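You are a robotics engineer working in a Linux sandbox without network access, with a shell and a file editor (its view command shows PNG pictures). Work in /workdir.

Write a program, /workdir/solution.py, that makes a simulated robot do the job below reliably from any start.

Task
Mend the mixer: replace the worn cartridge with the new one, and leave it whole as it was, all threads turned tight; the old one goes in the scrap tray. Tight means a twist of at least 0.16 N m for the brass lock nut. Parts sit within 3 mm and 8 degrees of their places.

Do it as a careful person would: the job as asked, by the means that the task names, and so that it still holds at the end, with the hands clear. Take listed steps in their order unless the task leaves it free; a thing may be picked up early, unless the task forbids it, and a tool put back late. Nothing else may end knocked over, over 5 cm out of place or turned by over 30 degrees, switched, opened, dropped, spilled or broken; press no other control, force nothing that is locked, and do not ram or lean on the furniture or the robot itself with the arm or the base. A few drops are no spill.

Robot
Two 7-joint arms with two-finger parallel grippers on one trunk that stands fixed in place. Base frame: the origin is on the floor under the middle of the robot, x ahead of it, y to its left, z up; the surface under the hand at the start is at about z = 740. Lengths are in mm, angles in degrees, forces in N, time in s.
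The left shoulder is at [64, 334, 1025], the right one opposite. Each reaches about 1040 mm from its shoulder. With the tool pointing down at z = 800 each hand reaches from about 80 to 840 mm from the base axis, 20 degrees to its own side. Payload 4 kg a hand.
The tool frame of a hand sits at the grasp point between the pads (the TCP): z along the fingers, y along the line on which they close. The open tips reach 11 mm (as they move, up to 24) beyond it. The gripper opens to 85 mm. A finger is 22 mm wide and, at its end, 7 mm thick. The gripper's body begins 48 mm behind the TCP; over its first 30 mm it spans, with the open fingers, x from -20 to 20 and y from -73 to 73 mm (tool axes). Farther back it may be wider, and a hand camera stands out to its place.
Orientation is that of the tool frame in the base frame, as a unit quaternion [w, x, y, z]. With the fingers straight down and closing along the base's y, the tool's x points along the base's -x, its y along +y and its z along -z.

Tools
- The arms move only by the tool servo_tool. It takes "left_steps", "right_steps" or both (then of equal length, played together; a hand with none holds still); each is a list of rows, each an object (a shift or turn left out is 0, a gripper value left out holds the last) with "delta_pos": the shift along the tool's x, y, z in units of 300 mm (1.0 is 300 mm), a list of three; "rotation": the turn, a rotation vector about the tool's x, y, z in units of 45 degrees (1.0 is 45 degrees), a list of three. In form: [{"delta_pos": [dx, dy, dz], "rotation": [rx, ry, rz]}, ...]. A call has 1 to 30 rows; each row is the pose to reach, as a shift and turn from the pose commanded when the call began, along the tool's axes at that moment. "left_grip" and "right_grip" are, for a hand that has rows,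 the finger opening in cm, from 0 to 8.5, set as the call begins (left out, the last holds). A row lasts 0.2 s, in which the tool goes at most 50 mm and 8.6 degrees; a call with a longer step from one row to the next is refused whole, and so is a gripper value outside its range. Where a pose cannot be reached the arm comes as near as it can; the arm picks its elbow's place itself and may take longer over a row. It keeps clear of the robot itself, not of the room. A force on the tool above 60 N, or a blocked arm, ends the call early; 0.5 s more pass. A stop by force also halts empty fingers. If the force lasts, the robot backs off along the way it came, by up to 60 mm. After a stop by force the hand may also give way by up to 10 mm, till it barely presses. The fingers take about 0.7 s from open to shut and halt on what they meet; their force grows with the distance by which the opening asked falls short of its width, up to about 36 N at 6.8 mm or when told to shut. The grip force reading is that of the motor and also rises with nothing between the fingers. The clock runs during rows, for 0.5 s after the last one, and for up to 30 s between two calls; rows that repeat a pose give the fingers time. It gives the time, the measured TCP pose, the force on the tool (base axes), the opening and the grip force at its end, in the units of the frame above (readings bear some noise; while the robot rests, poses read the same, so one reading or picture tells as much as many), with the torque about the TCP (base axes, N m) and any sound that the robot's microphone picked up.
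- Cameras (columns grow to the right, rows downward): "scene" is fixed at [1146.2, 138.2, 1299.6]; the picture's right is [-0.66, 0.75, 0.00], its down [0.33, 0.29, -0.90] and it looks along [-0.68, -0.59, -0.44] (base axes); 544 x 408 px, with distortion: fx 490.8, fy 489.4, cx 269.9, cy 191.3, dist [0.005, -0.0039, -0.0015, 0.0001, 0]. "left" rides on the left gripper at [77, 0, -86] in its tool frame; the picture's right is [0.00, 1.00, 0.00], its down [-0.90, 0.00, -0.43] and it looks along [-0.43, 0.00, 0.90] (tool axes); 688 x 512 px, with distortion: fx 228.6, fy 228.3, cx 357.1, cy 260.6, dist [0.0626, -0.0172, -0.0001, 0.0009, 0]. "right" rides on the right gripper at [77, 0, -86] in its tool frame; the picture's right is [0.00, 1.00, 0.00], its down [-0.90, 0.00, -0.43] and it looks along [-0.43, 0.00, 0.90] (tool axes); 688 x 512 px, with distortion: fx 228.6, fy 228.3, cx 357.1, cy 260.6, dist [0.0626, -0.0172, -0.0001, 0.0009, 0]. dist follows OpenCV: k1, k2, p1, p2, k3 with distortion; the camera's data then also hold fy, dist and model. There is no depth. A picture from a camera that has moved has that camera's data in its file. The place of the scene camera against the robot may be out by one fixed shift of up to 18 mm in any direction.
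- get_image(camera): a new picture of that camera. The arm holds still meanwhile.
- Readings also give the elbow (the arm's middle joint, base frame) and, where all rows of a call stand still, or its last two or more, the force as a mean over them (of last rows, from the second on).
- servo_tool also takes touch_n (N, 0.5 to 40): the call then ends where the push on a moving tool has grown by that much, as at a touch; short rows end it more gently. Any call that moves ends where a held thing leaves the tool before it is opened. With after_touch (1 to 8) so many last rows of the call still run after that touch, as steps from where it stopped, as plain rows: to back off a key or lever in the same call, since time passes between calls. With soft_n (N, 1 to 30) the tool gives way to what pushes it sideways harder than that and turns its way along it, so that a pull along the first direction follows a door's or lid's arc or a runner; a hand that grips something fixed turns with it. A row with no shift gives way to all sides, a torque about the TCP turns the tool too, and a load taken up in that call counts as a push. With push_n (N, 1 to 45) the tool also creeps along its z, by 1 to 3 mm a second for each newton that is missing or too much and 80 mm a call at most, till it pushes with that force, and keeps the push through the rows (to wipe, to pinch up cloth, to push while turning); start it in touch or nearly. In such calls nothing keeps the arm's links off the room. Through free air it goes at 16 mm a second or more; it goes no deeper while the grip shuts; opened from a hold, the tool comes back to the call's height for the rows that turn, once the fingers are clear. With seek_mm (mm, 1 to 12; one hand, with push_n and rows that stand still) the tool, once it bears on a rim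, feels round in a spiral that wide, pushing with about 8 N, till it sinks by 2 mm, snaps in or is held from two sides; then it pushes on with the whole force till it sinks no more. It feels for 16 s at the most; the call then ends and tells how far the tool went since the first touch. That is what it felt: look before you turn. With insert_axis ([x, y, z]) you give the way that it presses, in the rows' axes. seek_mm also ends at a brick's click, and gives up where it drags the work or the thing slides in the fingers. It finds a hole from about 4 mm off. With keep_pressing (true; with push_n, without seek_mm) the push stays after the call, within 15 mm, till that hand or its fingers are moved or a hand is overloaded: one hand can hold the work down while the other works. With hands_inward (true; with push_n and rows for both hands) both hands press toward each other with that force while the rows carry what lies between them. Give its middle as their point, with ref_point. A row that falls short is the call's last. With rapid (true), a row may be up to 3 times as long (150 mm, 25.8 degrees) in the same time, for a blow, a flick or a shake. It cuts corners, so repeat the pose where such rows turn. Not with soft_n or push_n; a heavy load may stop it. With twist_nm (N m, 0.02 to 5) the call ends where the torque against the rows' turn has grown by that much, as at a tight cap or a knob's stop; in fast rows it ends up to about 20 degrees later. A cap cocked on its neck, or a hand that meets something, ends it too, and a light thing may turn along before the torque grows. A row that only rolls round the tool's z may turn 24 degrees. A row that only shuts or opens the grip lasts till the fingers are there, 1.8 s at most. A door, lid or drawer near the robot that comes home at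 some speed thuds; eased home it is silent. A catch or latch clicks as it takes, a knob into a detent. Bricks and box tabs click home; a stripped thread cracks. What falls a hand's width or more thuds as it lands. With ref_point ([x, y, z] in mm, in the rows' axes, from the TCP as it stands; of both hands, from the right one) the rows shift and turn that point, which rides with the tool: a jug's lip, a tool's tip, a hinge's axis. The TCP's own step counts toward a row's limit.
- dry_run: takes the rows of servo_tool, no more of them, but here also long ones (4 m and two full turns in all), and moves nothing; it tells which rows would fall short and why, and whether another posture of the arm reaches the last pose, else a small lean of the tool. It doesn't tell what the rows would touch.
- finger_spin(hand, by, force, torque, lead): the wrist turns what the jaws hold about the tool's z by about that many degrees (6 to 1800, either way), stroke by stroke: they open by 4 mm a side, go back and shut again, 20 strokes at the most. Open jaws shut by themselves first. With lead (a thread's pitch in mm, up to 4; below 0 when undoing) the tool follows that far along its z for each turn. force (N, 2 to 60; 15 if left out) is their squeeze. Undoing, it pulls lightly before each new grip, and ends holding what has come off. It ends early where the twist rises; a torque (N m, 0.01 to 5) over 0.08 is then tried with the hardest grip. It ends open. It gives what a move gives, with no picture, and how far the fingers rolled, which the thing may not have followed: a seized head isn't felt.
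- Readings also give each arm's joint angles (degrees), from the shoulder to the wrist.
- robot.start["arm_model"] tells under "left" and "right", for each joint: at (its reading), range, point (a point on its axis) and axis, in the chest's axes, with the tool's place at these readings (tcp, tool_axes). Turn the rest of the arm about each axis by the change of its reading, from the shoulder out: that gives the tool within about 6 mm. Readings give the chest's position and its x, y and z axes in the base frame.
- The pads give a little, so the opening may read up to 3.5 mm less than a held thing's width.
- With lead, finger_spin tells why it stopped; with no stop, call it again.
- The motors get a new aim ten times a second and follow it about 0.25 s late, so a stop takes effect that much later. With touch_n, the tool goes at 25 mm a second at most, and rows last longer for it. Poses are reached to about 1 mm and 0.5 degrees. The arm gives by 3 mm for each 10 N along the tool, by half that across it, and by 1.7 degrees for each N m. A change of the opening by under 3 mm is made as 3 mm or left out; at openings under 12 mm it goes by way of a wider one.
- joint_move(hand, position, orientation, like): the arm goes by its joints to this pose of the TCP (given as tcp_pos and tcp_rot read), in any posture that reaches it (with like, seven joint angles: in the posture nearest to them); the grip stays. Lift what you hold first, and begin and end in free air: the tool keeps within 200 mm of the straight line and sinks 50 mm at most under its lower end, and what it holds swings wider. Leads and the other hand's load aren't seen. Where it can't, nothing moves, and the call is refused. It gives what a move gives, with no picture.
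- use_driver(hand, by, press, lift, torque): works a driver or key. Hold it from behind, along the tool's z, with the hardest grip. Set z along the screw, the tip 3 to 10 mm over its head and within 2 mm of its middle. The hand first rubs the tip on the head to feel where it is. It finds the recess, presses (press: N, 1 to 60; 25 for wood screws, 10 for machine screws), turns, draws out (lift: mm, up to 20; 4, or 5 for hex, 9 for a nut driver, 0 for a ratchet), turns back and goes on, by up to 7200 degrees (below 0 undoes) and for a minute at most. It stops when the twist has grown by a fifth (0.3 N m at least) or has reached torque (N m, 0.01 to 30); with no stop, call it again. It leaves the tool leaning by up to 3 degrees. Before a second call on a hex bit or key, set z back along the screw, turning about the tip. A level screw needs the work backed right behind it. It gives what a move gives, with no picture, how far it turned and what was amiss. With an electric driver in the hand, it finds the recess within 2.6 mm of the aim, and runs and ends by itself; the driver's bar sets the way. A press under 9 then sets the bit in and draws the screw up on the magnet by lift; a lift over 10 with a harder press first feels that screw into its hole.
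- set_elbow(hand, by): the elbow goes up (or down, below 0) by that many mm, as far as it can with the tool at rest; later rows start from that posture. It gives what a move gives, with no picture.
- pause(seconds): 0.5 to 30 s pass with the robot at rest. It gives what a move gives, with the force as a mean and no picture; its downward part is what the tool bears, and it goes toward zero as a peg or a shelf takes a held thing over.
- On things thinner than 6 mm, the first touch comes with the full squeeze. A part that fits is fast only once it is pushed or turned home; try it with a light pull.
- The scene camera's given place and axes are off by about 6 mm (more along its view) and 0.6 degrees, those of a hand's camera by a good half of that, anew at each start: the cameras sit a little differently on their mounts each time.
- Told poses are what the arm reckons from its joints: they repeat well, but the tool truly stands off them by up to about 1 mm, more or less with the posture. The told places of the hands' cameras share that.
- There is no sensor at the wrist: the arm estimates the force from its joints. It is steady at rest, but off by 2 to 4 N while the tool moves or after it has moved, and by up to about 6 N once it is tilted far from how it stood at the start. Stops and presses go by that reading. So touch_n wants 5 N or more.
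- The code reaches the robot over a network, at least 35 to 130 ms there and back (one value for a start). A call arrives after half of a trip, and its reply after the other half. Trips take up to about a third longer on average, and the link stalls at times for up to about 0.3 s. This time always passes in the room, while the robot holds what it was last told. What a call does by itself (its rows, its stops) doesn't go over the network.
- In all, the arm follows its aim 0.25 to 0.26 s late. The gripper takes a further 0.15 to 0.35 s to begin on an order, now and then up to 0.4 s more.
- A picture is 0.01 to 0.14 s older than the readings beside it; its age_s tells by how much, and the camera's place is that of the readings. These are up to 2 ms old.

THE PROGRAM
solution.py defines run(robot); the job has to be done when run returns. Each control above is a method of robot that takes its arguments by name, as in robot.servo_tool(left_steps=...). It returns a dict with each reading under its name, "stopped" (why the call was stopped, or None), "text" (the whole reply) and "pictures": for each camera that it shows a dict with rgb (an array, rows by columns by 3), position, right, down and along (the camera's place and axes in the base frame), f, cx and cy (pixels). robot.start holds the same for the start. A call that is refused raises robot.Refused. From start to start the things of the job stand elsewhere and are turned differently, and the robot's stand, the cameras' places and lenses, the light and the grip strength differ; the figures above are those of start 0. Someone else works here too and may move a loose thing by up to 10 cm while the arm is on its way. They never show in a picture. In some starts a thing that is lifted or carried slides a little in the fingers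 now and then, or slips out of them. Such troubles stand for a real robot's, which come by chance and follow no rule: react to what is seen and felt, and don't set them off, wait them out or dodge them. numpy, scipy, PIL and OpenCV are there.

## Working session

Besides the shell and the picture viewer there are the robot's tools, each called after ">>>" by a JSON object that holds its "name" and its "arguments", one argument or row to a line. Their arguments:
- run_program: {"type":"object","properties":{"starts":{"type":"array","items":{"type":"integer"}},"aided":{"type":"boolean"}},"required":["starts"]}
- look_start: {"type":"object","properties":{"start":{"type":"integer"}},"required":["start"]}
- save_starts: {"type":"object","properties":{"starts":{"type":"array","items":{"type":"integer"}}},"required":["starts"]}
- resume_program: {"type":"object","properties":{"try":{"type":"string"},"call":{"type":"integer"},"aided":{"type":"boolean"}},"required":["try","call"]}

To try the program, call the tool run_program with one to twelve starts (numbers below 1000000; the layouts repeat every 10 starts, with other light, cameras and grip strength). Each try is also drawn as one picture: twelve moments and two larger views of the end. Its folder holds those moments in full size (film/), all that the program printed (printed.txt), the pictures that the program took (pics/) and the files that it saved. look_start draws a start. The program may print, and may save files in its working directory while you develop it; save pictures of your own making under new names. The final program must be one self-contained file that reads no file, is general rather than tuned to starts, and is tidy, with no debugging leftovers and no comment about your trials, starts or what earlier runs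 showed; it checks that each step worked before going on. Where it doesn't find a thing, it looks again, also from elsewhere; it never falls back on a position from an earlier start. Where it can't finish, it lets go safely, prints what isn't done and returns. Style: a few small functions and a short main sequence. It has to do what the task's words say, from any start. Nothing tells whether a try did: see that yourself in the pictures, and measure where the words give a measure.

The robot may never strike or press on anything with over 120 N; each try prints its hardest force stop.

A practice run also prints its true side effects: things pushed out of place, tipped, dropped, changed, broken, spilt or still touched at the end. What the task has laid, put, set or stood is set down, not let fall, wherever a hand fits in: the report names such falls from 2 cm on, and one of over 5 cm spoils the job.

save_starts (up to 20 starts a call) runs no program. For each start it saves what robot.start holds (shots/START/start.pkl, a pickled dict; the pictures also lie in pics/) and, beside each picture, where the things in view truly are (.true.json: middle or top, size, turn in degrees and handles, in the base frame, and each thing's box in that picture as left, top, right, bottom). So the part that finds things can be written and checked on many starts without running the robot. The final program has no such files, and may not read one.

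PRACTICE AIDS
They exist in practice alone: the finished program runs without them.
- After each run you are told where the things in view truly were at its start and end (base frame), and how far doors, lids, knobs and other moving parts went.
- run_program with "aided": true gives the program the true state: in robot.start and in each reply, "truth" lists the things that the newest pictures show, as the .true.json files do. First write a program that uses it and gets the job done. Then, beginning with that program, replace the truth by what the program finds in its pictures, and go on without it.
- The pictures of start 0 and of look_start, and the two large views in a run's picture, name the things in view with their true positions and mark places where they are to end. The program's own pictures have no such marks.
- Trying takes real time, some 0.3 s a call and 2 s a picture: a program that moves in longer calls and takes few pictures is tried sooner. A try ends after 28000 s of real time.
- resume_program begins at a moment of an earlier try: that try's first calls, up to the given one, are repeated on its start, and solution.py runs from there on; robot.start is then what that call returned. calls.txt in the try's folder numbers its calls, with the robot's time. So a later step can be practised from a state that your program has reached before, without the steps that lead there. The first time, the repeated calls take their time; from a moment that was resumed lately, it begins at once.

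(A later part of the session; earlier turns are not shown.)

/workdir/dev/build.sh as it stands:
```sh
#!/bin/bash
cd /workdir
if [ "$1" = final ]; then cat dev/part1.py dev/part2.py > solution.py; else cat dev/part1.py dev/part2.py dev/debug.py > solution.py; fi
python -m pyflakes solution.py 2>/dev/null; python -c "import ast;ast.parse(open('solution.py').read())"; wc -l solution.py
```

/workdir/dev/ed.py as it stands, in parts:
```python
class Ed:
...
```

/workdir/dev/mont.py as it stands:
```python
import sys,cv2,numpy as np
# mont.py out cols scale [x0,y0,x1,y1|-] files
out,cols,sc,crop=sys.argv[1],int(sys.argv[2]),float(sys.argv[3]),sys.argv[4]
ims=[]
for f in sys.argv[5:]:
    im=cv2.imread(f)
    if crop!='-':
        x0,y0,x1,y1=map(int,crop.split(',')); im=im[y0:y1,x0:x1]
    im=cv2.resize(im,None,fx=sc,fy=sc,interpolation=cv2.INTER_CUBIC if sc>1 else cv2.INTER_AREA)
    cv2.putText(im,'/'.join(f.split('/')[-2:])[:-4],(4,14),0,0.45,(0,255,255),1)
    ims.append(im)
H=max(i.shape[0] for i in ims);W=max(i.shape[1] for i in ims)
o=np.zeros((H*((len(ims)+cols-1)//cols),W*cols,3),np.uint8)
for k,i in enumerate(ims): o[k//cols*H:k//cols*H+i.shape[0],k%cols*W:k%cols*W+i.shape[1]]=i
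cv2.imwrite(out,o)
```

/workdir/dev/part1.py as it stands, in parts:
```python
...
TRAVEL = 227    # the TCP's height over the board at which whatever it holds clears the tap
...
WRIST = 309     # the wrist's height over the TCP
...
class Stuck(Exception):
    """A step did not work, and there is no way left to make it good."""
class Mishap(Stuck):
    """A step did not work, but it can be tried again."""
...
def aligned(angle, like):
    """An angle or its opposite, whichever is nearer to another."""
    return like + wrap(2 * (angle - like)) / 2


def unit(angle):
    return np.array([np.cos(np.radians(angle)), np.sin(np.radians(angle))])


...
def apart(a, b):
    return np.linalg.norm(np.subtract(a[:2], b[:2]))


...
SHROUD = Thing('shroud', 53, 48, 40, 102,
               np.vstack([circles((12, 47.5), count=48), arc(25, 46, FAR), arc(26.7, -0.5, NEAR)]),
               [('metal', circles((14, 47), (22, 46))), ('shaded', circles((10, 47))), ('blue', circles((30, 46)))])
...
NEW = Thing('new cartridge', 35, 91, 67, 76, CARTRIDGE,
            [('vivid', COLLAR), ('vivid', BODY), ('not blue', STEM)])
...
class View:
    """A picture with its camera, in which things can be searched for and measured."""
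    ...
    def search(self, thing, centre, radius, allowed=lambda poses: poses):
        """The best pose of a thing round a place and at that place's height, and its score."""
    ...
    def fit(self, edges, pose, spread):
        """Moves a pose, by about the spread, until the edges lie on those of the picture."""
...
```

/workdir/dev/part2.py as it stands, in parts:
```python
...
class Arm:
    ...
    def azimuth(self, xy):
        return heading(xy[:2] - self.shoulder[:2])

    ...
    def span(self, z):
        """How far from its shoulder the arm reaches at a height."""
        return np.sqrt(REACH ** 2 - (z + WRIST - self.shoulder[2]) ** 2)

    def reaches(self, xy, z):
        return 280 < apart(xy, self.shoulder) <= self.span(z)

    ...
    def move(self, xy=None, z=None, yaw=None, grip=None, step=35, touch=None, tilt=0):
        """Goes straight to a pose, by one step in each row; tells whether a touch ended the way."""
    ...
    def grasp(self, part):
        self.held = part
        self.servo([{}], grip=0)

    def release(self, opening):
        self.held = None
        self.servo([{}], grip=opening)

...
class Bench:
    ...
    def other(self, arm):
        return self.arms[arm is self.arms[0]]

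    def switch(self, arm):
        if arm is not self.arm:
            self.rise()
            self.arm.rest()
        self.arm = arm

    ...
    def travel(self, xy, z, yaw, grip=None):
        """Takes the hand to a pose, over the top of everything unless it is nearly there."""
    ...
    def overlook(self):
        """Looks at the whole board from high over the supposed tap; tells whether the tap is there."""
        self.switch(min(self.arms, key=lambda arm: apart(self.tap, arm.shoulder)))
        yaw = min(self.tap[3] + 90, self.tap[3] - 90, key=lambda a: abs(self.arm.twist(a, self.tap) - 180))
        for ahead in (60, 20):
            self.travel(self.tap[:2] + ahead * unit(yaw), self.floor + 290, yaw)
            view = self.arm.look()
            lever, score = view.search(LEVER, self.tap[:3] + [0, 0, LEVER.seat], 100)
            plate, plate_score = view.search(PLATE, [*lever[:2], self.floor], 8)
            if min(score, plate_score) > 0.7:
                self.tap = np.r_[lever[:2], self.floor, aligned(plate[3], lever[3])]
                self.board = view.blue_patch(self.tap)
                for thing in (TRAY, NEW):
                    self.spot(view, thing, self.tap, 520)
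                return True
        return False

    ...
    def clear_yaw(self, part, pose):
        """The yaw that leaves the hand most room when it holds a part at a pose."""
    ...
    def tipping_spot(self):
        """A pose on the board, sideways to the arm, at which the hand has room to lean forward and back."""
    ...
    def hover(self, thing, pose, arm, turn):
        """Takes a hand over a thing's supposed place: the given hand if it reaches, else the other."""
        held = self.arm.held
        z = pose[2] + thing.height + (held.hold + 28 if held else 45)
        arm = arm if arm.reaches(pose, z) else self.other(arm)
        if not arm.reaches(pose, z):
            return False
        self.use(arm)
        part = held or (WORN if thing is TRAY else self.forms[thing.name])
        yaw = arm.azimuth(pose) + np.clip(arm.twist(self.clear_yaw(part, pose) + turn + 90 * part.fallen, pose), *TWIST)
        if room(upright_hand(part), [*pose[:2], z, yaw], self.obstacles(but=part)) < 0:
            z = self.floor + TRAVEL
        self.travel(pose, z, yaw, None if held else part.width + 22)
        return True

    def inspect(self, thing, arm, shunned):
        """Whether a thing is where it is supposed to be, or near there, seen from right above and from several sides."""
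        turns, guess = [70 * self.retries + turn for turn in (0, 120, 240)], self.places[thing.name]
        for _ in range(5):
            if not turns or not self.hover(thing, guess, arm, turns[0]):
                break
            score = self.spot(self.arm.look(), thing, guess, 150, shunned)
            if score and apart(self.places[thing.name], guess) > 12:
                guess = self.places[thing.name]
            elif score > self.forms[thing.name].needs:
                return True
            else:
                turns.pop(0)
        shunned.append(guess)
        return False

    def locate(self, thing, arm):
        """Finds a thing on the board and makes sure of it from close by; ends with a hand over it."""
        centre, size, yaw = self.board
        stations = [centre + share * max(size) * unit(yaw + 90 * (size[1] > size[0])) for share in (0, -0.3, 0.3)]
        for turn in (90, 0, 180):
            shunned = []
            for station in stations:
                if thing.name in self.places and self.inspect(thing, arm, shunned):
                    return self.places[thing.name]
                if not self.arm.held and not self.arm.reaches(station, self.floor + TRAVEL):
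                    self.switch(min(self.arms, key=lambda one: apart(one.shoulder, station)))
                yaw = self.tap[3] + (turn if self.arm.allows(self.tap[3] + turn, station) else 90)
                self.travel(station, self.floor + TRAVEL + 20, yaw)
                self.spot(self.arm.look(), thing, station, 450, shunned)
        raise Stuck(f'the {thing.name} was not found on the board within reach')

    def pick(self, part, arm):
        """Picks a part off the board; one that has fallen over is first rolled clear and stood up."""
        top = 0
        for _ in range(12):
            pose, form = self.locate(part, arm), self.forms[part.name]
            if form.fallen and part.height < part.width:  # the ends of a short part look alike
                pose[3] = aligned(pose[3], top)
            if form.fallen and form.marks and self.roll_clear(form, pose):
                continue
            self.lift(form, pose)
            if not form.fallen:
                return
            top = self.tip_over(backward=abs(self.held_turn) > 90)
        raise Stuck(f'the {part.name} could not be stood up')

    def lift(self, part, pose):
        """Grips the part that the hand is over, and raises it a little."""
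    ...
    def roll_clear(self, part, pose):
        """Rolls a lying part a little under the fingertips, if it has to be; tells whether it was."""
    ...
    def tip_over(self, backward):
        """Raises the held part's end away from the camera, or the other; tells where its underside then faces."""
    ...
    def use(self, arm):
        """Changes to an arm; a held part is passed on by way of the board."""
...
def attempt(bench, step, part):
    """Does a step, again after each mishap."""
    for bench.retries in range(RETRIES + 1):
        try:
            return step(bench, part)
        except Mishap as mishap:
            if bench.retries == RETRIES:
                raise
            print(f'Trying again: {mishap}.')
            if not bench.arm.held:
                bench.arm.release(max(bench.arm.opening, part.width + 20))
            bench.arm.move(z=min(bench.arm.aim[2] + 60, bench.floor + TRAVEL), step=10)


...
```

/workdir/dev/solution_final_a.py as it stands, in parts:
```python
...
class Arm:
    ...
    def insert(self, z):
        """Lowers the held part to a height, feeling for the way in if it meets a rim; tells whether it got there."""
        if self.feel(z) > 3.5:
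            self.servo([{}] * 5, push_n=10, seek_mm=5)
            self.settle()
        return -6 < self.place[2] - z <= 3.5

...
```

View /tmp/m.png

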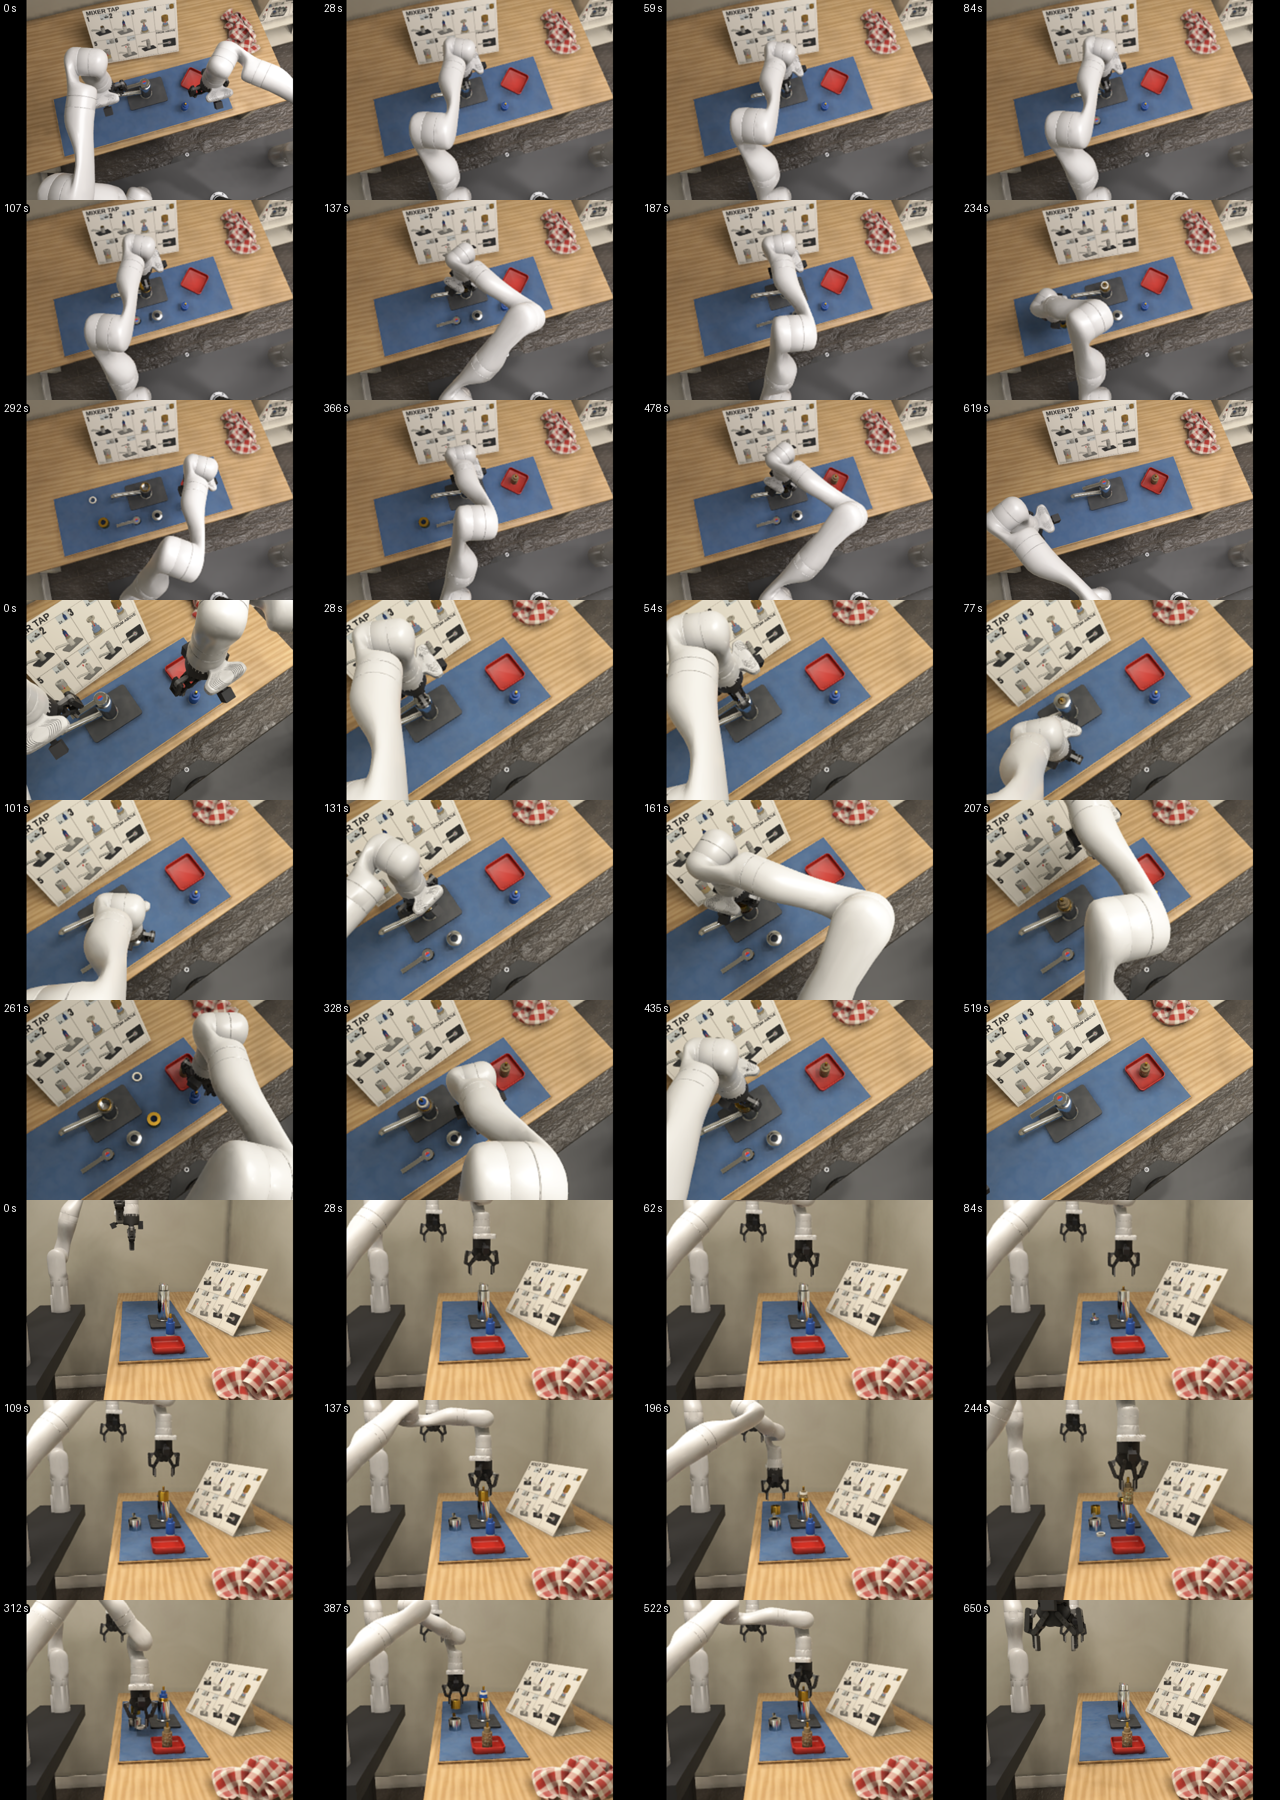

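```bash
cd /workdir; ls dev; ls shots | tr '\n' ' '; for r in $(ls -d runs/*/ | tail -80); do f=$r/printed.txt; if grep -q "free_spot" $f 2>/dev/null; then echo "$r $(grep -h 'calibrate mount' $f | sed 's/.*tap//' | head -1) $(grep -h free_spot $f | head -4 | sed 's/.*free_spot//' | tr '\n' ' ')"; fi; done | cut -c1-260 | tail -50
```

```text
aided.py
aided_lib.py
base.py
build.sh
cal.pkl
data.py
debug.py
drop.py
e1.py
e10.py
e11.py
e12.py
e13.py
e14.py
e15.py
e16.py
e17.py
e2.py
e3.py
e4.py
e5.py
e6.py
e7.py
e8.py
e9.py
ed.py
inject.py
mont.py
pad.py
part1.py
part1_v1.py
part1_v2.py
part1_v3.py
part2.py
part2_v1.py
part2_v2.py
part2_v3.py
res.sh
show.sh
solution_final_a.py
sum.py
t1.py
t10.py
t11.py
t12.py
t13.py
t14.py
t15.py
t16.py
t17.py
t18.py
t2.py
t3.py
t4.py
t5.py
t6.py
t7.py
t8.py
t9.py
turn.py
vis0.py
vis1.py
whole.py
0 1 10 11 12 13 14 15 16 17 18 19 2 3 4 5 6 7 8 9 runs/020_start27/  [622.3  81.6 750.9  93.    0. ] floor 750.9 (4.6s)  lever [501.9 181.9 750.9  90.6   0. ]   shroud [492.4  61.7 750.9  90.7   0. ]   lock nut [472.8 -18.7 750.9  90.4   0. ]   thrust ring [542.6 321.6 750.9  90.6   0. ]  
runs/020_start28/  [720.4 181.9 752.   90.    0. ] floor 752.0 (4.5s)  lever [590.5 181.9 752.   90.5   0. ]   shroud [580.6 102.4 752.   90.4   0. ]   lock nut [727.3 369.4 752.  111.6   0. ]   thrust ring [687.1 429.3 752.  111.8   0. ]  
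runs/024_start21/  [520.6 181.6 750.5  90.    0. ] floor 750.5 (4.8s)  lever [400.7 262.4 750.5  90.1   0. ]   shroud [391.1 162.  750.5  90.2   0. ]   lock nut [430.8 411.7 750.5  90.2   0. ]   thrust ring [580.8 431.8 750.5  90.1   0. ]  
runs/024_start22/  [521.3 181.4 750.7  90.    0. ] floor 750.7 (4.8s)  lever [401.  261.6 750.7  90.5   0. ]   shroud [391.2 161.2 750.7  90.4   0. ]   lock nut [411.2  71.2 750.7  90.3   0. ]   thrust ring [581.2  31.  750.7  90.5   0. ]  
runs/024_start23/  [570.8  30.2 750.9  90.    0. ] floor 750.9 (5.2s)  lever [441.   30.4 750.9  90.3   0. ]   shroud [441.  -49.9 750.9  90.    0. ]   lock nut [ 461.  -129.8  750.9   90.1    0. ]   thrust ring [461.1 179.9 750.9  90.2   0. ]  
runs/024_start24/  [521.7 180.5 750.8  90.    0. ] floor 750.8 (4.7s)  lever [401.8 260.3 750.8  90.5   0. ]   shroud [391.6 160.9 750.8  90.3   0. ]   lock nut [411.4  70.8 750.8  90.5   0. ]   thrust ring [581.5  30.8 750.8  90.4   0. ]  
runs/024_start25/  [620.6  82.5 750.4  90.    0. ] floor 750.4 (4.4s)  lever [510.6 192.6 750.4  90.4   0. ]   shroud [490.5  62.2 750.4  90.4   0. ]   lock nut [550.7 332.2 750.4  90.5   0. ]   thrust ring [470.3 132.4 750.4  90.4   0. ]  
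runs/024_start26/  [ 566.5 -453.2  751.1   45.     0. ] floor 751.1 (4.7s)  lever [ 477.  -363.5  751.1   45.1    0. ]   shroud [ 486.6 -604.   751.1   45.2    0. ]   lock nut [ 596.8 -264.1  751.1   45.2    0. ]   thrust ring [ 426.7 -544.   751.1   45.1    0
runs/024_start28/  [720.6 181.9 751.5  90.    0. ] floor 751.5 (4.5s)  lever [590.4 182.  751.5  90.4   0. ]   shroud [600.3 341.8 751.5  90.3   0. ]   lock nut [590.2 101.8 751.5  90.3   0. ]   thrust ring [629.9 412.  751.5  90.6   0. ]  
runs/024_start29/  [ 672. -347.  751.   42.    0.] floor 751.0 (4.4s)  lever [ 632.  -207.   751.    45.3    0. ]   shroud [ 512.1 -587.1  751.    45.5    0. ]   lock nut [ 432.2 -567.2  751.    45.5    0. ]   thrust ring [ 611.6 -497.3  751.    45.4    0. ]  
runs/025_start30/  [ 672.3 -347.5  750.5   48.     0. ] floor 750.5 (4.7s)  lever [ 582.5 -257.4  750.5   45.2    0. ]   shroud [ 692.3 -147.8  750.5   45.2    0. ]   lock nut [ 602.9 -497.6  750.5   45.2    0. ]   thrust ring [ 382.5 -417.8  750.5   45.2    0
runs/025_start31/  [520.6 179.7 750.8  90.    0. ] floor 750.8 (4.9s)  lever [400.4 260.2 750.8  90.7   0. ]   shroud [390.6 159.3 750.8  90.5   0. ]   lock nut [430.4 409.5 750.8  90.4   0. ]   thrust ring [590.8  38.7 750.8  90.5   0. ]  
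runs/025_start32/  [522.  180.6 750.6  90.    0. ] floor 750.6 (4.7s)  lever [402.3 260.4 750.6  90.4   0. ]   shroud [392.  160.4 750.6  90.4   0. ]   lock nut [411.9  70.5 750.6  90.6   0. ]   thrust ring [582.   30.2 750.6  90.3   0. ]  
runs/025_start33/  [571.2  30.6 750.7  90.    0. ] floor 750.7 (5.2s)  lever [441.3  30.7 750.7  90.    0. ]   shroud [441.6 -49.7 750.7  90.2   0. ]   lock nut [451.2 190.6 750.7  90.3   0. ]   thrust ring [ 461.5 -129.6  750.7   90.5    0. ]  
runs/025_start34/  [521.  179.9 750.7  93.    0. ] floor 750.7 (4.9s)  lever [400.7 259.6 750.7  90.3   0. ]   shroud [391.5 159.6 750.7  90.2   0. ]   lock nut [411.3  70.1 750.7  90.4   0. ]   thrust ring [581.4  29.8 750.7  90.3   0. ]  
runs/025_start35/  [620.1  81.9 750.8  90.    0. ] floor 750.8 (4.6s)  lever [500.1 181.4 750.8  90.5   0. ]   shroud [490.6  61.7 750.8  90.5   0. ]   lock nut [550.7 331.9 750.8  90.6   0. ]   thrust ring [680.1 332.1 750.8  90.6   0. ]  
runs/025_start36/  [ 566.2 -453.1  750.1   45.     0. ] floor 750.1 (4.8s)  lever [ 476.6 -363.2  750.1   45.4    0. ]   shroud [ 486.2 -603.   750.1   45.4    0. ]   lock nut [ 586.6 -252.9  750.1   45.4    0. ]   thrust ring [ 426.2 -552.9  750.1   45.5    0
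runs/025_start37/  [620.8  79.9 750.6  87.    0. ] floor 750.6 (5.1s)  lever [500.6 189.7 750.6  90.5   0. ]   shroud [490.7  59.1 750.6  90.4   0. ]   lock nut [550.9 329.  750.6  90.5   0. ]   thrust ring [480.9 -21.1 750.6  90.6   0. ]  
runs/025_start38/  [721.2 178.9 751.6  90.    0. ] floor 751.6 (5.1s)  lever [591.6 178.8 751.6  90.3   0. ]   shroud [601.5 338.7 751.6  90.4   0. ]   lock nut [581.8  98.6 751.6  90.3   0. ]   thrust ring [631.7 408.1 751.6  90.1   0. ]  
runs/025_start39/  [ 672.3 -347.1  750.7   42.     0. ] floor 750.7 (5.2s)  lever [ 632.3 -207.5  750.7   45.4    0. ]   shroud [ 512.4 -587.4  750.7   45.3    0. ]   shroud [ 512.7 -587.2  750.7   45.4    0. ]   lock nut [ 372.5 -447.4  750.7   45.3    0. ]  
runs/025_start42/  [521.  179.9 750.3  90.    0. ] floor 750.3 (4.7s)  lever [400.9 259.8 750.3  90.4   0. ]   shroud [390.8 159.8 750.3  90.5   0. ]   lock nut [411.   69.9 750.3  90.3   0. ]   thrust ring [580.7  29.9 750.3  90.6   0. ]  
runs/025_start43/  [570.9  30.2 750.5  93.    0. ] floor 750.5 (5.1s)  lever [441.2  30.3 750.5  90.3   0. ]   shroud [441.3 -50.2 750.5  90.2   0. ]   lock nut [ 451.  -130.4  750.5   90.3    0. ]   thrust ring [461.6 179.6 750.5  90.3   0. ]  
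runs/026_start40/  [ 672.1 -347.3  750.4   45.     0. ] floor 750.4 (5.0s)  lever [ 582.2 -257.5  750.4   45.4    0. ]   shroud [ 662.2 -187.3  750.4   45.2    0. ]   lock nut [ 662.  -187.5  750.4   45.5    0. ]   lock nut [ 662.6 -187.1  750.4   45.2    0. ]
runs/026_start41/  [521.2 181.  751.1  90.    0. ] floor 751.1 (5.3s)  lever [401.2 261.1 751.1  90.3   0. ]   shroud [391.  260.9 751.1  90.4   0. ]   shroud [390.6 261.6 751.1  90.2   0. ]   lock nut [390.8 301.8 751.1  90.3   0. ]  
runs/026_start44/  [520.3 181.  750.8  90.    0. ] floor 750.8 (4.8s)  lever [400.4 261.1 750.8  90.3   0. ]   shroud [390.4 260.5 750.8  90.2   0. ]   lock nut [400.9 270.5 750.8  90.3   0. ]   thrust ring [410.6 320.5 750.8  90.4   0. ]  
runs/026_start45/  [621.6  80.8 750.5  90.    0. ] floor 750.5 (5.2s)  lever [501.6 181.  750.5  90.3   0. ]   shroud [501.5 180.7 750.5  90.4   0. ]   lock nut [491.4  81.1 750.5  90.3   0. ]   thrust ring [511.7 241.1 750.5  90.3   0. ]  
runs/026_start46/  [ 566.4 -453.2  750.9   45.     0. ] floor 750.9 (5.2s)  lever [ 476.6 -363.5  750.9   45.4    0. ]   shroud [ 466.7 -353.6  750.9   45.4    0. ]   lock nut [ 466.4 -353.7  750.9   45.4    0. ]   thrust ring [ 466.4 -373.5  750.9   45.3    0
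runs/026_start47/  [621.9  80.  750.8  90.    0. ] floor 750.8 (5.0s)  lever [502.  179.7 750.8  90.4   0. ]   shroud [502.  179.5 750.8  90.3   0. ]  
runs/026_start52/  [519.8 180.4 750.7  93.    0. ] floor 750.7 (4.9s)  lever [399.7 260.5 750.7  90.1   0. ]   shroud [390.6 160.7 750.7  90.2   0. ]   shroud [390.2 161.  750.7  90.1   0. ]   lock nut [390.2 181.3 750.7  90.2   0. ]  
runs/026_start53/  [570.6  29.5 750.7  87.    0. ] floor 750.7 (5.0s)  lever [441.   29.4 750.7  90.    0. ]   shroud [440.6   9.2 750.7  90.    0. ]   lock nut [450.5 -60.7 750.7  90.    0. ]   thrust ring [450.6  99.  750.7  90.    0. ]  
runs/027_start51/  [520.7 181.4 750.6  90.    0. ] floor 750.6 (5.0s)  lever [401.  261.1 750.6  90.3   0. ]   x [421.3 470.9 750.6   0.    0. ]   shroud [391.3 160.9 750.6  90.4   0. ]   x [421.5 471.  750.6   0.    0. ]  
runs/029_start61/  [521.3 181.  751.6  90. ] floor 751.6 (5.3s)  lever [401.5 261.3 751.6  90.3]   shroud [391.3 161.3 751.6  90.2]   lock nut [431.5 411.  751.6  90.2]   lock nut [431.7 410.5 751.6  90.3]  
runs/029_start63/  [570.7  30.5 750.4  90. ] floor 750.4 (5.6s)  lever [441.   30.5 750.4  90.2]   shroud [440.8 -49.6 750.4  90.1]   lock nut [ 460.8 -129.5  750.4   90.5]   lock nut [ 460.9 -129.9  750.4   90.3]  
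runs/029_start66/  [ 566.8 -452.7  750.8   45. ] floor 750.8 (5.5s)  lever [ 476.7 -362.8  750.8   45.5]   shroud [ 466.8 -592.9  750.8   45.5]   lock nut [ 587.2 -253.   750.8   45.5]   thrust ring [ 416.7 -543.1  750.8   45.4]  
runs/029_start69/  [ 672.8 -346.9  750.7   45. ] floor 750.7 (5.5s)  lever [ 633.  -207.   750.7   45.5]   shroud [ 502.9 -587.4  750.7   45.3]  
runs/031_start60/  [ 672.2 -346.7  751.1   42. ] floor 751.1 (5.0s)  lever [ 582.5 -256.5  751.1   45.3]   shroud [ 692.6 -146.7  751.1   45.3]   lock nut [ 602.6 -496.4  751.1   45.3]   thrust ring [ 372.4 -426.4  751.1   45.2]  
runs/031_start61/  [521.6 181.2 751.7  87. ] floor 751.7 (4.9s)  lever [401.6 261.3 751.7  90.4]   shroud [391.1 161.1 751.7  90.4]   lock nut [431.5 411.2 751.7  90.4]   lock nut [431.6 410.5 751.7  90.4]  
runs/031_start63/  [570.8  30.5 750.4  90. ] floor 750.4 (4.8s)  lever [440.8  30.5 750.4  90.3]   shroud [441.  -49.9 750.4  90.3]   lock nut [ 461.1 -129.4  750.4   90.3]   lock nut [ 461.2 -129.7  750.4   90.3]  
runs/031_start64/  [520.3 179.6 750.7  90. ] floor 750.7 (5.1s)  lever [400.4 260.  750.7  90.4]   shroud [390.7 159.4 750.7  90.3]   lock nut [410.8  68.8 750.7  90.4]   lock nut [410.4  68.8 750.7  90.2]  
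runs/031_start66/  [ 566.9 -452.7  750.7   45. ] floor 750.7 (4.8s)  lever [ 477.  -362.6  750.7   45.1]   shroud [ 467.1 -592.8  750.7   45.3]   lock nut [ 597.2 -262.9  750.7   45.3]   thrust ring [ 417.  -543.1  750.7   45.2]  
runs/031_start67/  [620.9  80.1 750.8  93. ] floor 750.8 (4.9s)  lever [501.1 180.5 750.8  90.4]   shroud [491.2  60.4 750.8  90.3]   lock nut [471.1 -20.1 750.8  90.5]   shroud [491.3  99.8 750.8  90.5]  
runs/037_start60/  [ 672.4 -346.6  750.8   45. ] floor 750.8 (4.6s)  lever [ 582.7 -256.6  750.8   45.2]   shroud [ 692.4 -147.   750.8   45.4]   lock nut [ 602.6 -497.   750.8   45.4]   lock nut [ 602.  -497.2  750.8   44.7]  
runs/037_start62/  [521.1 181.4 750.4  90. ] floor 750.4 (4.1s)  lever [401.3 261.6 750.4  90.3]   shroud [391.4 161.3 750.4  90.3]   lock nut [411.1  71.1 750.4  90.4]   thrust ring [581.   31.4 750.4  90.5]  
runs/037_start65/  [620.3  79.7 750.5  90. ] floor 750.5 (4.0s)  lever [510.7 189.9 750.5  90.2]   shroud [491.2 100.  750.5  90.3]   lock nut [551.6 330.  750.5  90. ]   thrust ring [660.9 339.9 750.5  90.2]  
runs/037_start67/  [621.1  80.1 750.7  93. ] floor 750.7 (4.0s)  lever [501.2 180.4 750.7  90.5]   shroud [491.2  60.1 750.7  90.4]   lock nut [471.1 -20.1 750.7  90.5]   thrust ring [541.1 319.5 750.7  90.6]  
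runs/037_start68/  [720.3 180.8 750.8  90. ] floor 750.8 (4.1s)  lever [590.9 181.4 750.8  90.5]   shroud [600.8 340.8 750.8  90.5]   lock nut [590.6 100.6 750.8  90.6]   thrust ring [630.6 410.9 750.8  90.5]  
runs/037_start69/  [ 672.8 -346.8  750.6   45. ] floor 750.6 (4.3s)  lever [ 642.8 -207.   750.6   45.1]   shroud [ 502.8 -587.2  750.6   45.2]   lock nut [ 373.1 -437.1  750.6   45.3]   thrust ring [ 623.  -487.4  750.6   45.3]  
runs/037_start71/  [519.8 180.2 750.6  90. ] floor 750.6 (4.5s)  lever [399.9 260.5 750.6  90.5]   shroud [390.3 160.  750.6  90.5]   lock nut [430.5 409.8 750.6  90.4]   lock nut [430.7 409.9 750.6  90.5]  
runs/037_start74/  [521.3 180.  750.7  90. ] floor 750.7 (4.5s)  lever [401.3 260.5 750.7  90.2]   shroud [401.3 340.1 750.7  90.2]   lock nut [401.6  89.7 750.7  90.3]   thrust ring [351.8 279.7 750.7  90.2]  
runs/039_start69/   thrust ring [ 583.2 -257.6  750.6   45.4]  
```

```bash
cd /workdir; for s in 111 112 113; do echo $s; ls runs/040_start$s/pics/*.png | xargs -n1 basename | tr '\n' ' '; echo; done; cd runs/040_start112/pics; python /workdir/dev/mont.py /tmp/m.png 4 0.55 - $(ls *.png | sed -n 23,34p)
```

```text
111
000_left.png 000_right.png 000_scene.png 006_left.png 009_left.png 015_left.png 019_left.png 021_left.png 024_left.png 026_left.png 030_left.png 031_left.png 034_left.png 035_left.png 052_left.png 055_left.png 070_left.png 074_left.png 113_left.png 141_left.png 144_left.png 156_left.png 160_left.png 168_left.png 174_left.png 179_left.png 186_left.png 192_left.png 195_left.png 202_left.png 207_left.png 211_left.png 218_left.png 226_left.png 229_left.png 247_left.png 249_left.png 259_left.png 285_left.png 288_left.png 295_left.png 307_left.png 310_left.png 317_left.png 323_left.png 324_left.png 
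112
000_left.png 000_right.png 000_scene.png 006_left.png 009_left.png 015_left.png 019_left.png 021_left.png 024_left.png 026_left.png 030_left.png 031_left.png 034_left.png 035_left.png 052_left.png 055_left.png 070_left.png 074_left.png 114_left.png 118_left.png 130_left.png 134_left.png 142_left.png 148_left.png 153_left.png 164_left.png 174_left.png 181_left.png 184_left.png 191_left.png 196_left.png 200_left.png 207_left.png 234_left.png 237_left.png 244_left.png 256_left.png 259_left.png 265_left.png 272_left.png 273_left.png 
113
000_left.png 000_right.png 000_scene.png 007_left.png 014_right.png 020_right.png 024_right.png 026_right.png 029_right.png 031_right.png 035_right.png 036_right.png 038_right.png 039_right.png 054_right.png 058_right.png 072_right.png 076_right.png 117_right.png 122_right.png 134_right.png 138_right.png 146_right.png 152_right.png 157_right.png 165_right.png 172_right.png 175_right.png 183_right.png 190_right.png 193_right.png 203_right.png 210_right.png 214_right.png 231_right.png 236_right.png 247_right.png 277_right.png 280_right.png 288_right.png 300_right.png 303_right.png 311_right.png 316_right.png 317_right.png 
```

View /tmp/m.png

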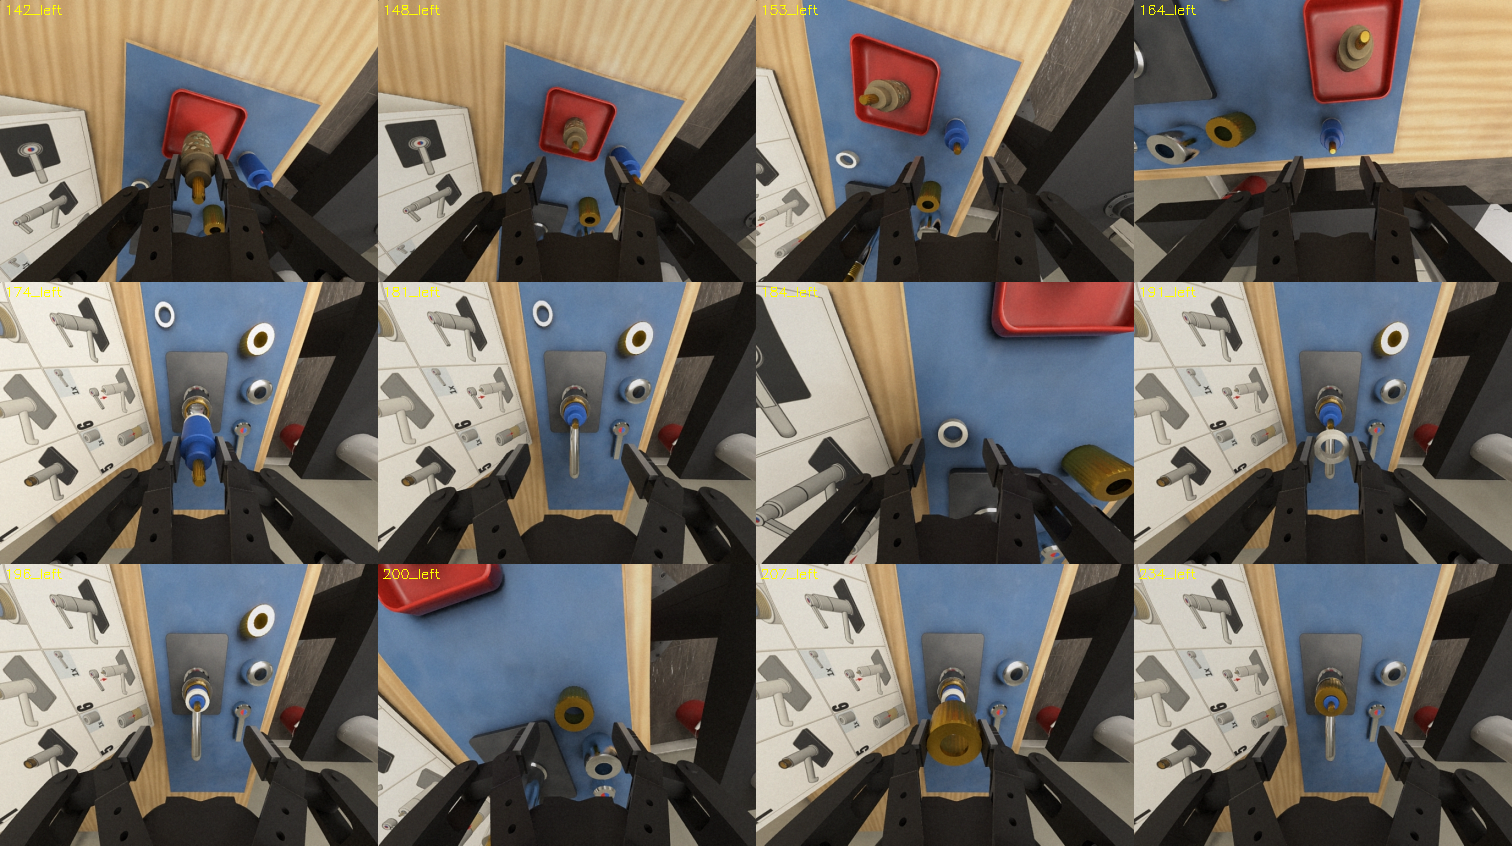

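```bash
cd /workdir; cat > /tmp/where.py <<'E'
import sys, json, numpy as np, cv2
sys.path.insert(0,'/workdir/dev')
from part1 import *
def load(p):
    d=json.load(open(p+'.json')); d['rgb']=cv2.imread(p+'.png')[:,:,::-1].copy(); d['position']=np.array(d['position']); return View(d)
def where(p,thing,c,r=150):
    v=load(p); pose,s=v.search(thing,[*c,751],r); return np.round(v.fit(thing.edges,pose,[2,2,0,0]),1),round(s,2)
if __name__=='__main__':
    for n in ('148','153','164'): print(n,where('/workdir/runs/040_start112/pics/%s_left'%n,NEW,(397,-87)))
    for n in ('069','224','227'): print(n,where('/workdir/runs/040_start110/pics/%s_right'%n,SHROUD,(720,-140)))
E
python /tmp/where.py; sed -n 120,140p runs/040_start112/calls.txt
cd runs/040_start111/pics; python /workdir/dev/mont.py /tmp/m.png 4 0.55 - 074_left.png 113_left.png 141_left.png 144_left.png 211_left.png 218_left.png 226_left.png 229_left.png 247_left.png 249_left.png 259_left.png 285_left.png ../../040_start113/pics/{210,214,231,236}_right.png
```

```text
148 (array([392.7, -89.3, 751. , 141. ]), np.float64(0.83))
153 (array([396.5, -91.1, 751. , 110. ]), np.float64(0.99))
164 (array([399.2, -89.3, 751. , 177. ]), np.float64(0.99))
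069 (array([ 702.3, -148.1,  751. ,   60. ]), np.float64(0.98))
224 (array([ 758.3, -126.7,  751. ,   43. ]), np.float64(0.85))
227 (array([ 759.8, -125.9,  751. ,   78. ]), np.float64(1.0))
120 245.9 s servo_tool
121 247.2 s servo_tool
122 248.6 s servo_tool
123 248.6 s get_image
124 250.9 s servo_tool
125 254.4 s servo_tool
126 256.1 s servo_tool
127 257.3 s servo_tool
128 258.8 s servo_tool
129 260.8 s servo_tool
130 261.9 s servo_tool
131 264.5 s servo_tool
132 265.8 s servo_tool
133 265.9 s get_image
134 269.1 s servo_tool
135 272.1 s servo_tool
136 278.6 s servo_tool
137 280.0 s servo_tool
138 281.3 s servo_tool
139 282.7 s servo_tool
140 284.2 s servo_tool
```

View /tmp/m.png

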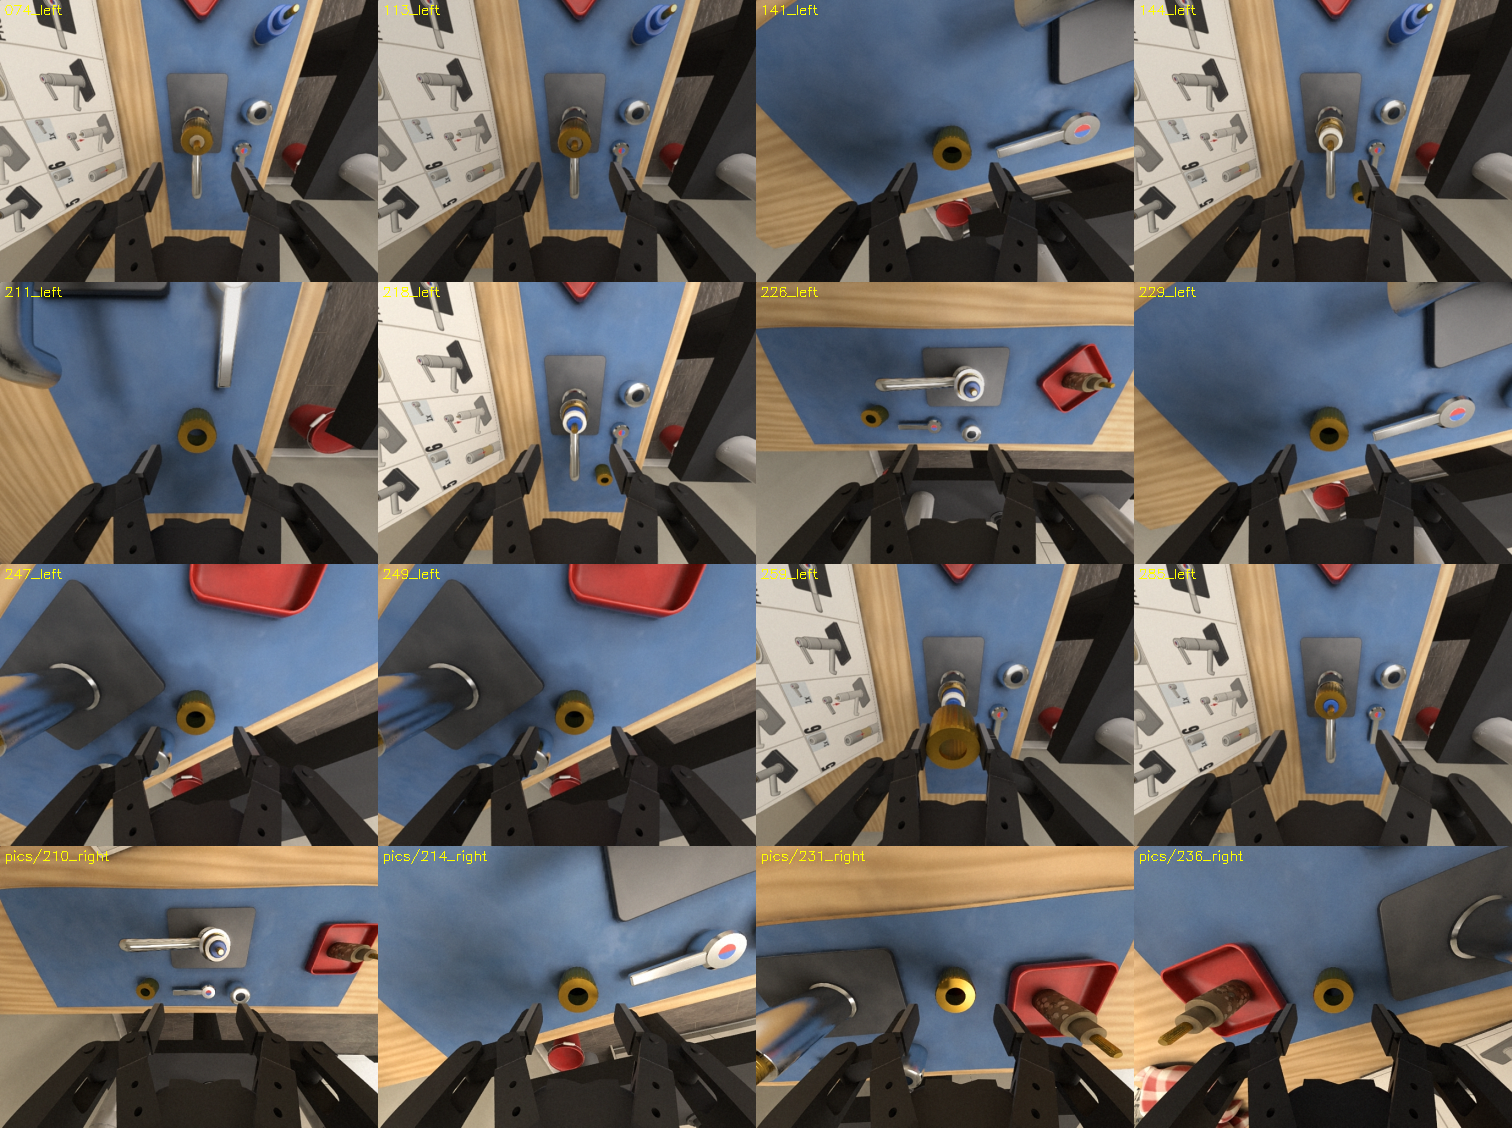

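```bash
cd /workdir; python - <<'E'
import json,glob,numpy as np
for s in range(10):
    T={}
    for f in glob.glob(f'shots/{s}/**/*.true.json',recursive=True)+glob.glob(f'shots/{s+10}/**/*.true.json',recursive=True):
        d=json.load(open(f))
        for t in (d if isinstance(d,list) else d.get('things',d.get('truth',[]))):
            if 'centre' in t: T[t['name']]=t
    out=[]
    for n in ('chrome shroud','new cartridge','scrap tray','blue work board'):
        if n in T:
            c=np.array(T[n]['centre'][:2]); out.append(f"{n.split()[-1]} {c.round()} L{np.linalg.norm(c-[64,334]):.0f} R{np.linalg.norm(c-[64,-334]):.0f}"+(f" {T[n]['size']}" if 'board' in n else ''))
    print(s,' | '.join(out))
E
sed -n 1,60p dev/inject.py; grep -l "free_spot" dev/t*.py dev/e*.py
```

```text
0 shroud [ 672. -347.] L913 R608 | cartridge [ 477. -357.] L805 R414 | tray [ 465. -513.] L937 R439
1 shroud [521. 180.] L482 R688 | cartridge [399.  22.] L458 R489 | tray [514. -68.] L603 R523 | board [476. 210.] L430 R682 [840.0, 296.0, 11.0]
2 shroud [521. 180.] L482 R688 | cartridge [397. -87.] L537 R415 | tray [ 496. -120.] L627 R482 | board [476. 210.] L430 R682 [840.0, 296.0, 11.0]
3 shroud [571.  30.] L591 R624 | cartridge [ 576. -145.] L701 R546 | tray [ 546. -270.] L773 R486 | board [526.  60.] L537 R607 [840.0, 296.0, 11.0]
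4 shroud [521. 180.] L482 R688 | cartridge [357. -45.] L479 R412 | tray [ 496. -120.] L627 R482 | board [476. 210.] L430 R682 [840.0, 296.0, 11.0]
5 shroud [621.  80.] L612 R694 | cartridge [667. -71.] L726 R658 | tray [460. -76.] L570 R473 | board [576. 110.] L559 R678 [840.0, 296.0, 11.0]
6 shroud [ 566. -453.] L933 R516 | cartridge [ 375. -446.] L840 R331 | tray [ 336. -648.] L1019 R415
7 shroud [621.  80.] L612 R694 | cartridge [585. -61.] L654 R588 | tray [ 572. -189.] L729 R528 | board [576. 110.] L559 R678 [840.0, 296.0, 11.0]
8 shroud [721. 180.] L675 R834 | cartridge [682.  38.] L685 R721 | tray [605. -96.] L691 R591 | board [676. 210.] L624 R819 [840.0, 296.0, 11.0]
9 shroud [ 672. -347.] L913 R608 | cartridge [ 549. -289.] L790 R487 | tray [ 501. -448.] L896 R452 | board [ 662. -294.] L867 R599 [840.0, 296.0, 11.0]


_servo, PLAN, RNG = Arm.servo, {}, [None]
def _inject(arm, rows, grip=None, **options):
    way = np.hypot(*rows[-1].get('delta_pos', [0, 0])[:2]) * 300
    if arm.held and not arm.held.fallen and STEP[0] in PLAN and way > 70 and not options and len(rows) > 3:
        share = PLAN.pop(STEP[0])
        k = int(np.clip(round(share * (len(rows) - 1)) - 1, 1, len(rows) - 3))
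        _servo(arm, rows[:k])
        turn = Rotation.from_rotvec(np.multiply(rows[k - 1]['rotation'], 45), degrees=True)
        rest = [{'delta_pos': turn.inv().apply(np.subtract(r['delta_pos'], rows[k - 1]['delta_pos'])).tolist(),
                 'rotation': ((turn.inv() * Rotation.from_rotvec(np.multiply(r['rotation'], 45), degrees=True)).as_rotvec(degrees=True) / 45).tolist()} for r in rows[k:k + 4]]
        print('INJECT drop of', arm.held.name, 'at', arm.place)
        return _servo(arm, rest + rest[-1:] * 3, arm.held.width + 9)
    return _servo(arm, rows, grip, **options)
Arm.servo = _inject
_run2 = run
def run(robot):
    rng = np.random.default_rng(int(robot.start['pictures']['left']['rgb'].sum()))
    for step in (rng.choice([7, 8]), rng.choice([4, 10, 5, 9])):
        PLAN[int(step)] = rng.uniform(0.3, 0.9)
    _run2(robot)
dev/turn.py
```

```bash
cd /workdir/dev; cp part1.py part1_v4.py; cp part2.py part2_v4.py; python - <<'E'
from ed import Ed
e=Ed('part2.py')
e('''        arm = arm if arm.reaches(pose, z) else self.other(arm)
        if not arm.reaches(pose, z):
            return False
        self.use(arm)
''','''        if not any(one.reaches(pose, z) for one in self.arms):
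            return not held and self.lean_over(self.forms[thing.name], pose)
        arm = arm if arm.reaches(pose, z) else self.other(arm)
        self.use(arm)
''')
e('''    def inspect(self, thing, arm, shunned):''','''    def lean_over(self, part, pose):
        """Leans the nearer hand outward over a place that no upright hand reaches; tells whether it could."""
        arm, z = self.nearer(pose), self.floor + TRAVEL
        lack = apart(pose, arm.shoulder) - arm.span(z)
        if not 0 < lack < 160:
            return False
        self.switch(arm)
        outward = arm.azimuth(pose) + 180
        yaw = outward + np.clip(aligned(self.clear_yaw(part, pose) - outward, 0), -30, 30)
        self.travel(pose, z, yaw, part.width + 22)
        arm.move(pose, tilt=np.degrees(np.arcsin((lack + 15) / WRIST / unit(yaw - outward)[0])))
        return True

    def inspect(self, thing, arm, shunned):''')
e('''    def switch(self, arm):''','''    def nearer(self, xy):
        return min(self.arms, key=lambda arm: apart(xy, arm.shoulder))

    def switch(self, arm):''')
e('''self.switch(min(self.arms, key=lambda arm: apart(self.tap, arm.shoulder)))''','''self.switch(self.nearer(self.tap))''')
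e('''self.switch(min(self.arms, key=lambda one: apart(one.shoulder, station)))''','''self.switch(self.nearer(station))''')
e('''        """Picks a part off the board; one that has fallen over is first rolled clear and stood up."""''',
  '''        """Picks a part off the board; where need be, it is first drawn near, rolled clear or stood up."""''')
e('''            if form.fallen and form.marks and self.roll_clear(form, pose):
                continue
            self.lift(form, pose)
            if not form.fallen:
                return
            top = self.tip_over(backward=abs(self.held_turn) > 90)
        raise Stuck(f'the {part.name} could not be stood up')
''','''            if self.arm.aim_tilt > 3:
                self.draw_near(form, pose)
            elif not (form.fallen and form.marks and self.roll_clear(form, pose)):
                self.lift(form, pose)
                if not form.fallen:
                    return
                top = self.tip_over(backward=abs(self.held_turn) > 90)
        raise Stuck(f'the {part.name} could not be stood up')

    def draw_near(self, part, pose):
        """Carries the part that the hand leans over to where an upright hand can take it."""
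        arm, tilt = self.arm, self.arm.aim_tilt
        arm.move(pose[:2] + tilt / 4 * unit(arm.yaw), tilt=tilt)
        if arm.move(z=pose[2] + part.hold, step=5, touch=10, tilt=tilt):
            raise Mishap(f'the fingers met something on their way to the {part.name}')
        arm.grasp(part)
        arm.move(z=self.floor + TRAVEL, step=10, tilt=tilt)
        self.places[part.name] = pose = self.tipping_spot()
        arm.move(pose, yaw=pose[3], tilt=tilt)
        arm.move(z=self.floor + part.hold - 12, step=4, touch=6.5, tilt=tilt)
        arm.release(part.width + 20)
        arm.move(z=self.floor + TRAVEL, tilt=tilt)
''')
e('''            bench.arm.move(z=min(bench.arm.aim[2] + 60, bench.floor + TRAVEL), step=10)''',
  '''            bench.arm.move(z=min(bench.arm.aim[2] + 60, bench.floor + TRAVEL), step=10, tilt=bench.arm.aim_tilt)''')
E
cd ..; dev/build.sh; cat dev/show.sh; cat dev/ed.py
```

```text
1153 solution.py
#!/bin/bash
# show.sh run [from-pattern] : compact log
f=$(ls -d /workdir/runs/$1*/printed.txt); sed -n "/${2:-.}/,\$p" $f | sed 's/ J \[[^]]*\]//' | grep -v -E "${3:-travel<|rise<|search tap|fit tap|release<|^$}" | cut -c1-${4:-260}
class Ed:
    def __init__(s,p): s.p='/workdir/dev/'+p; s.s=open(s.p).read()
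    def __call__(s,a,b):
        assert s.s.count(a)==1,(s.s.count(a),a); s.s=s.s.replace(a,b); open(s.p,'w').write(s.s)
    def between(s,a,b,new):
        assert s.s.count(a)==1,(s.s.count(a),a); i=s.s.index(a); j=s.s.index(b,i+1); s.s=s.s[:i]+new+s.s[j:]; open(s.p,'w').write(s.s)
```

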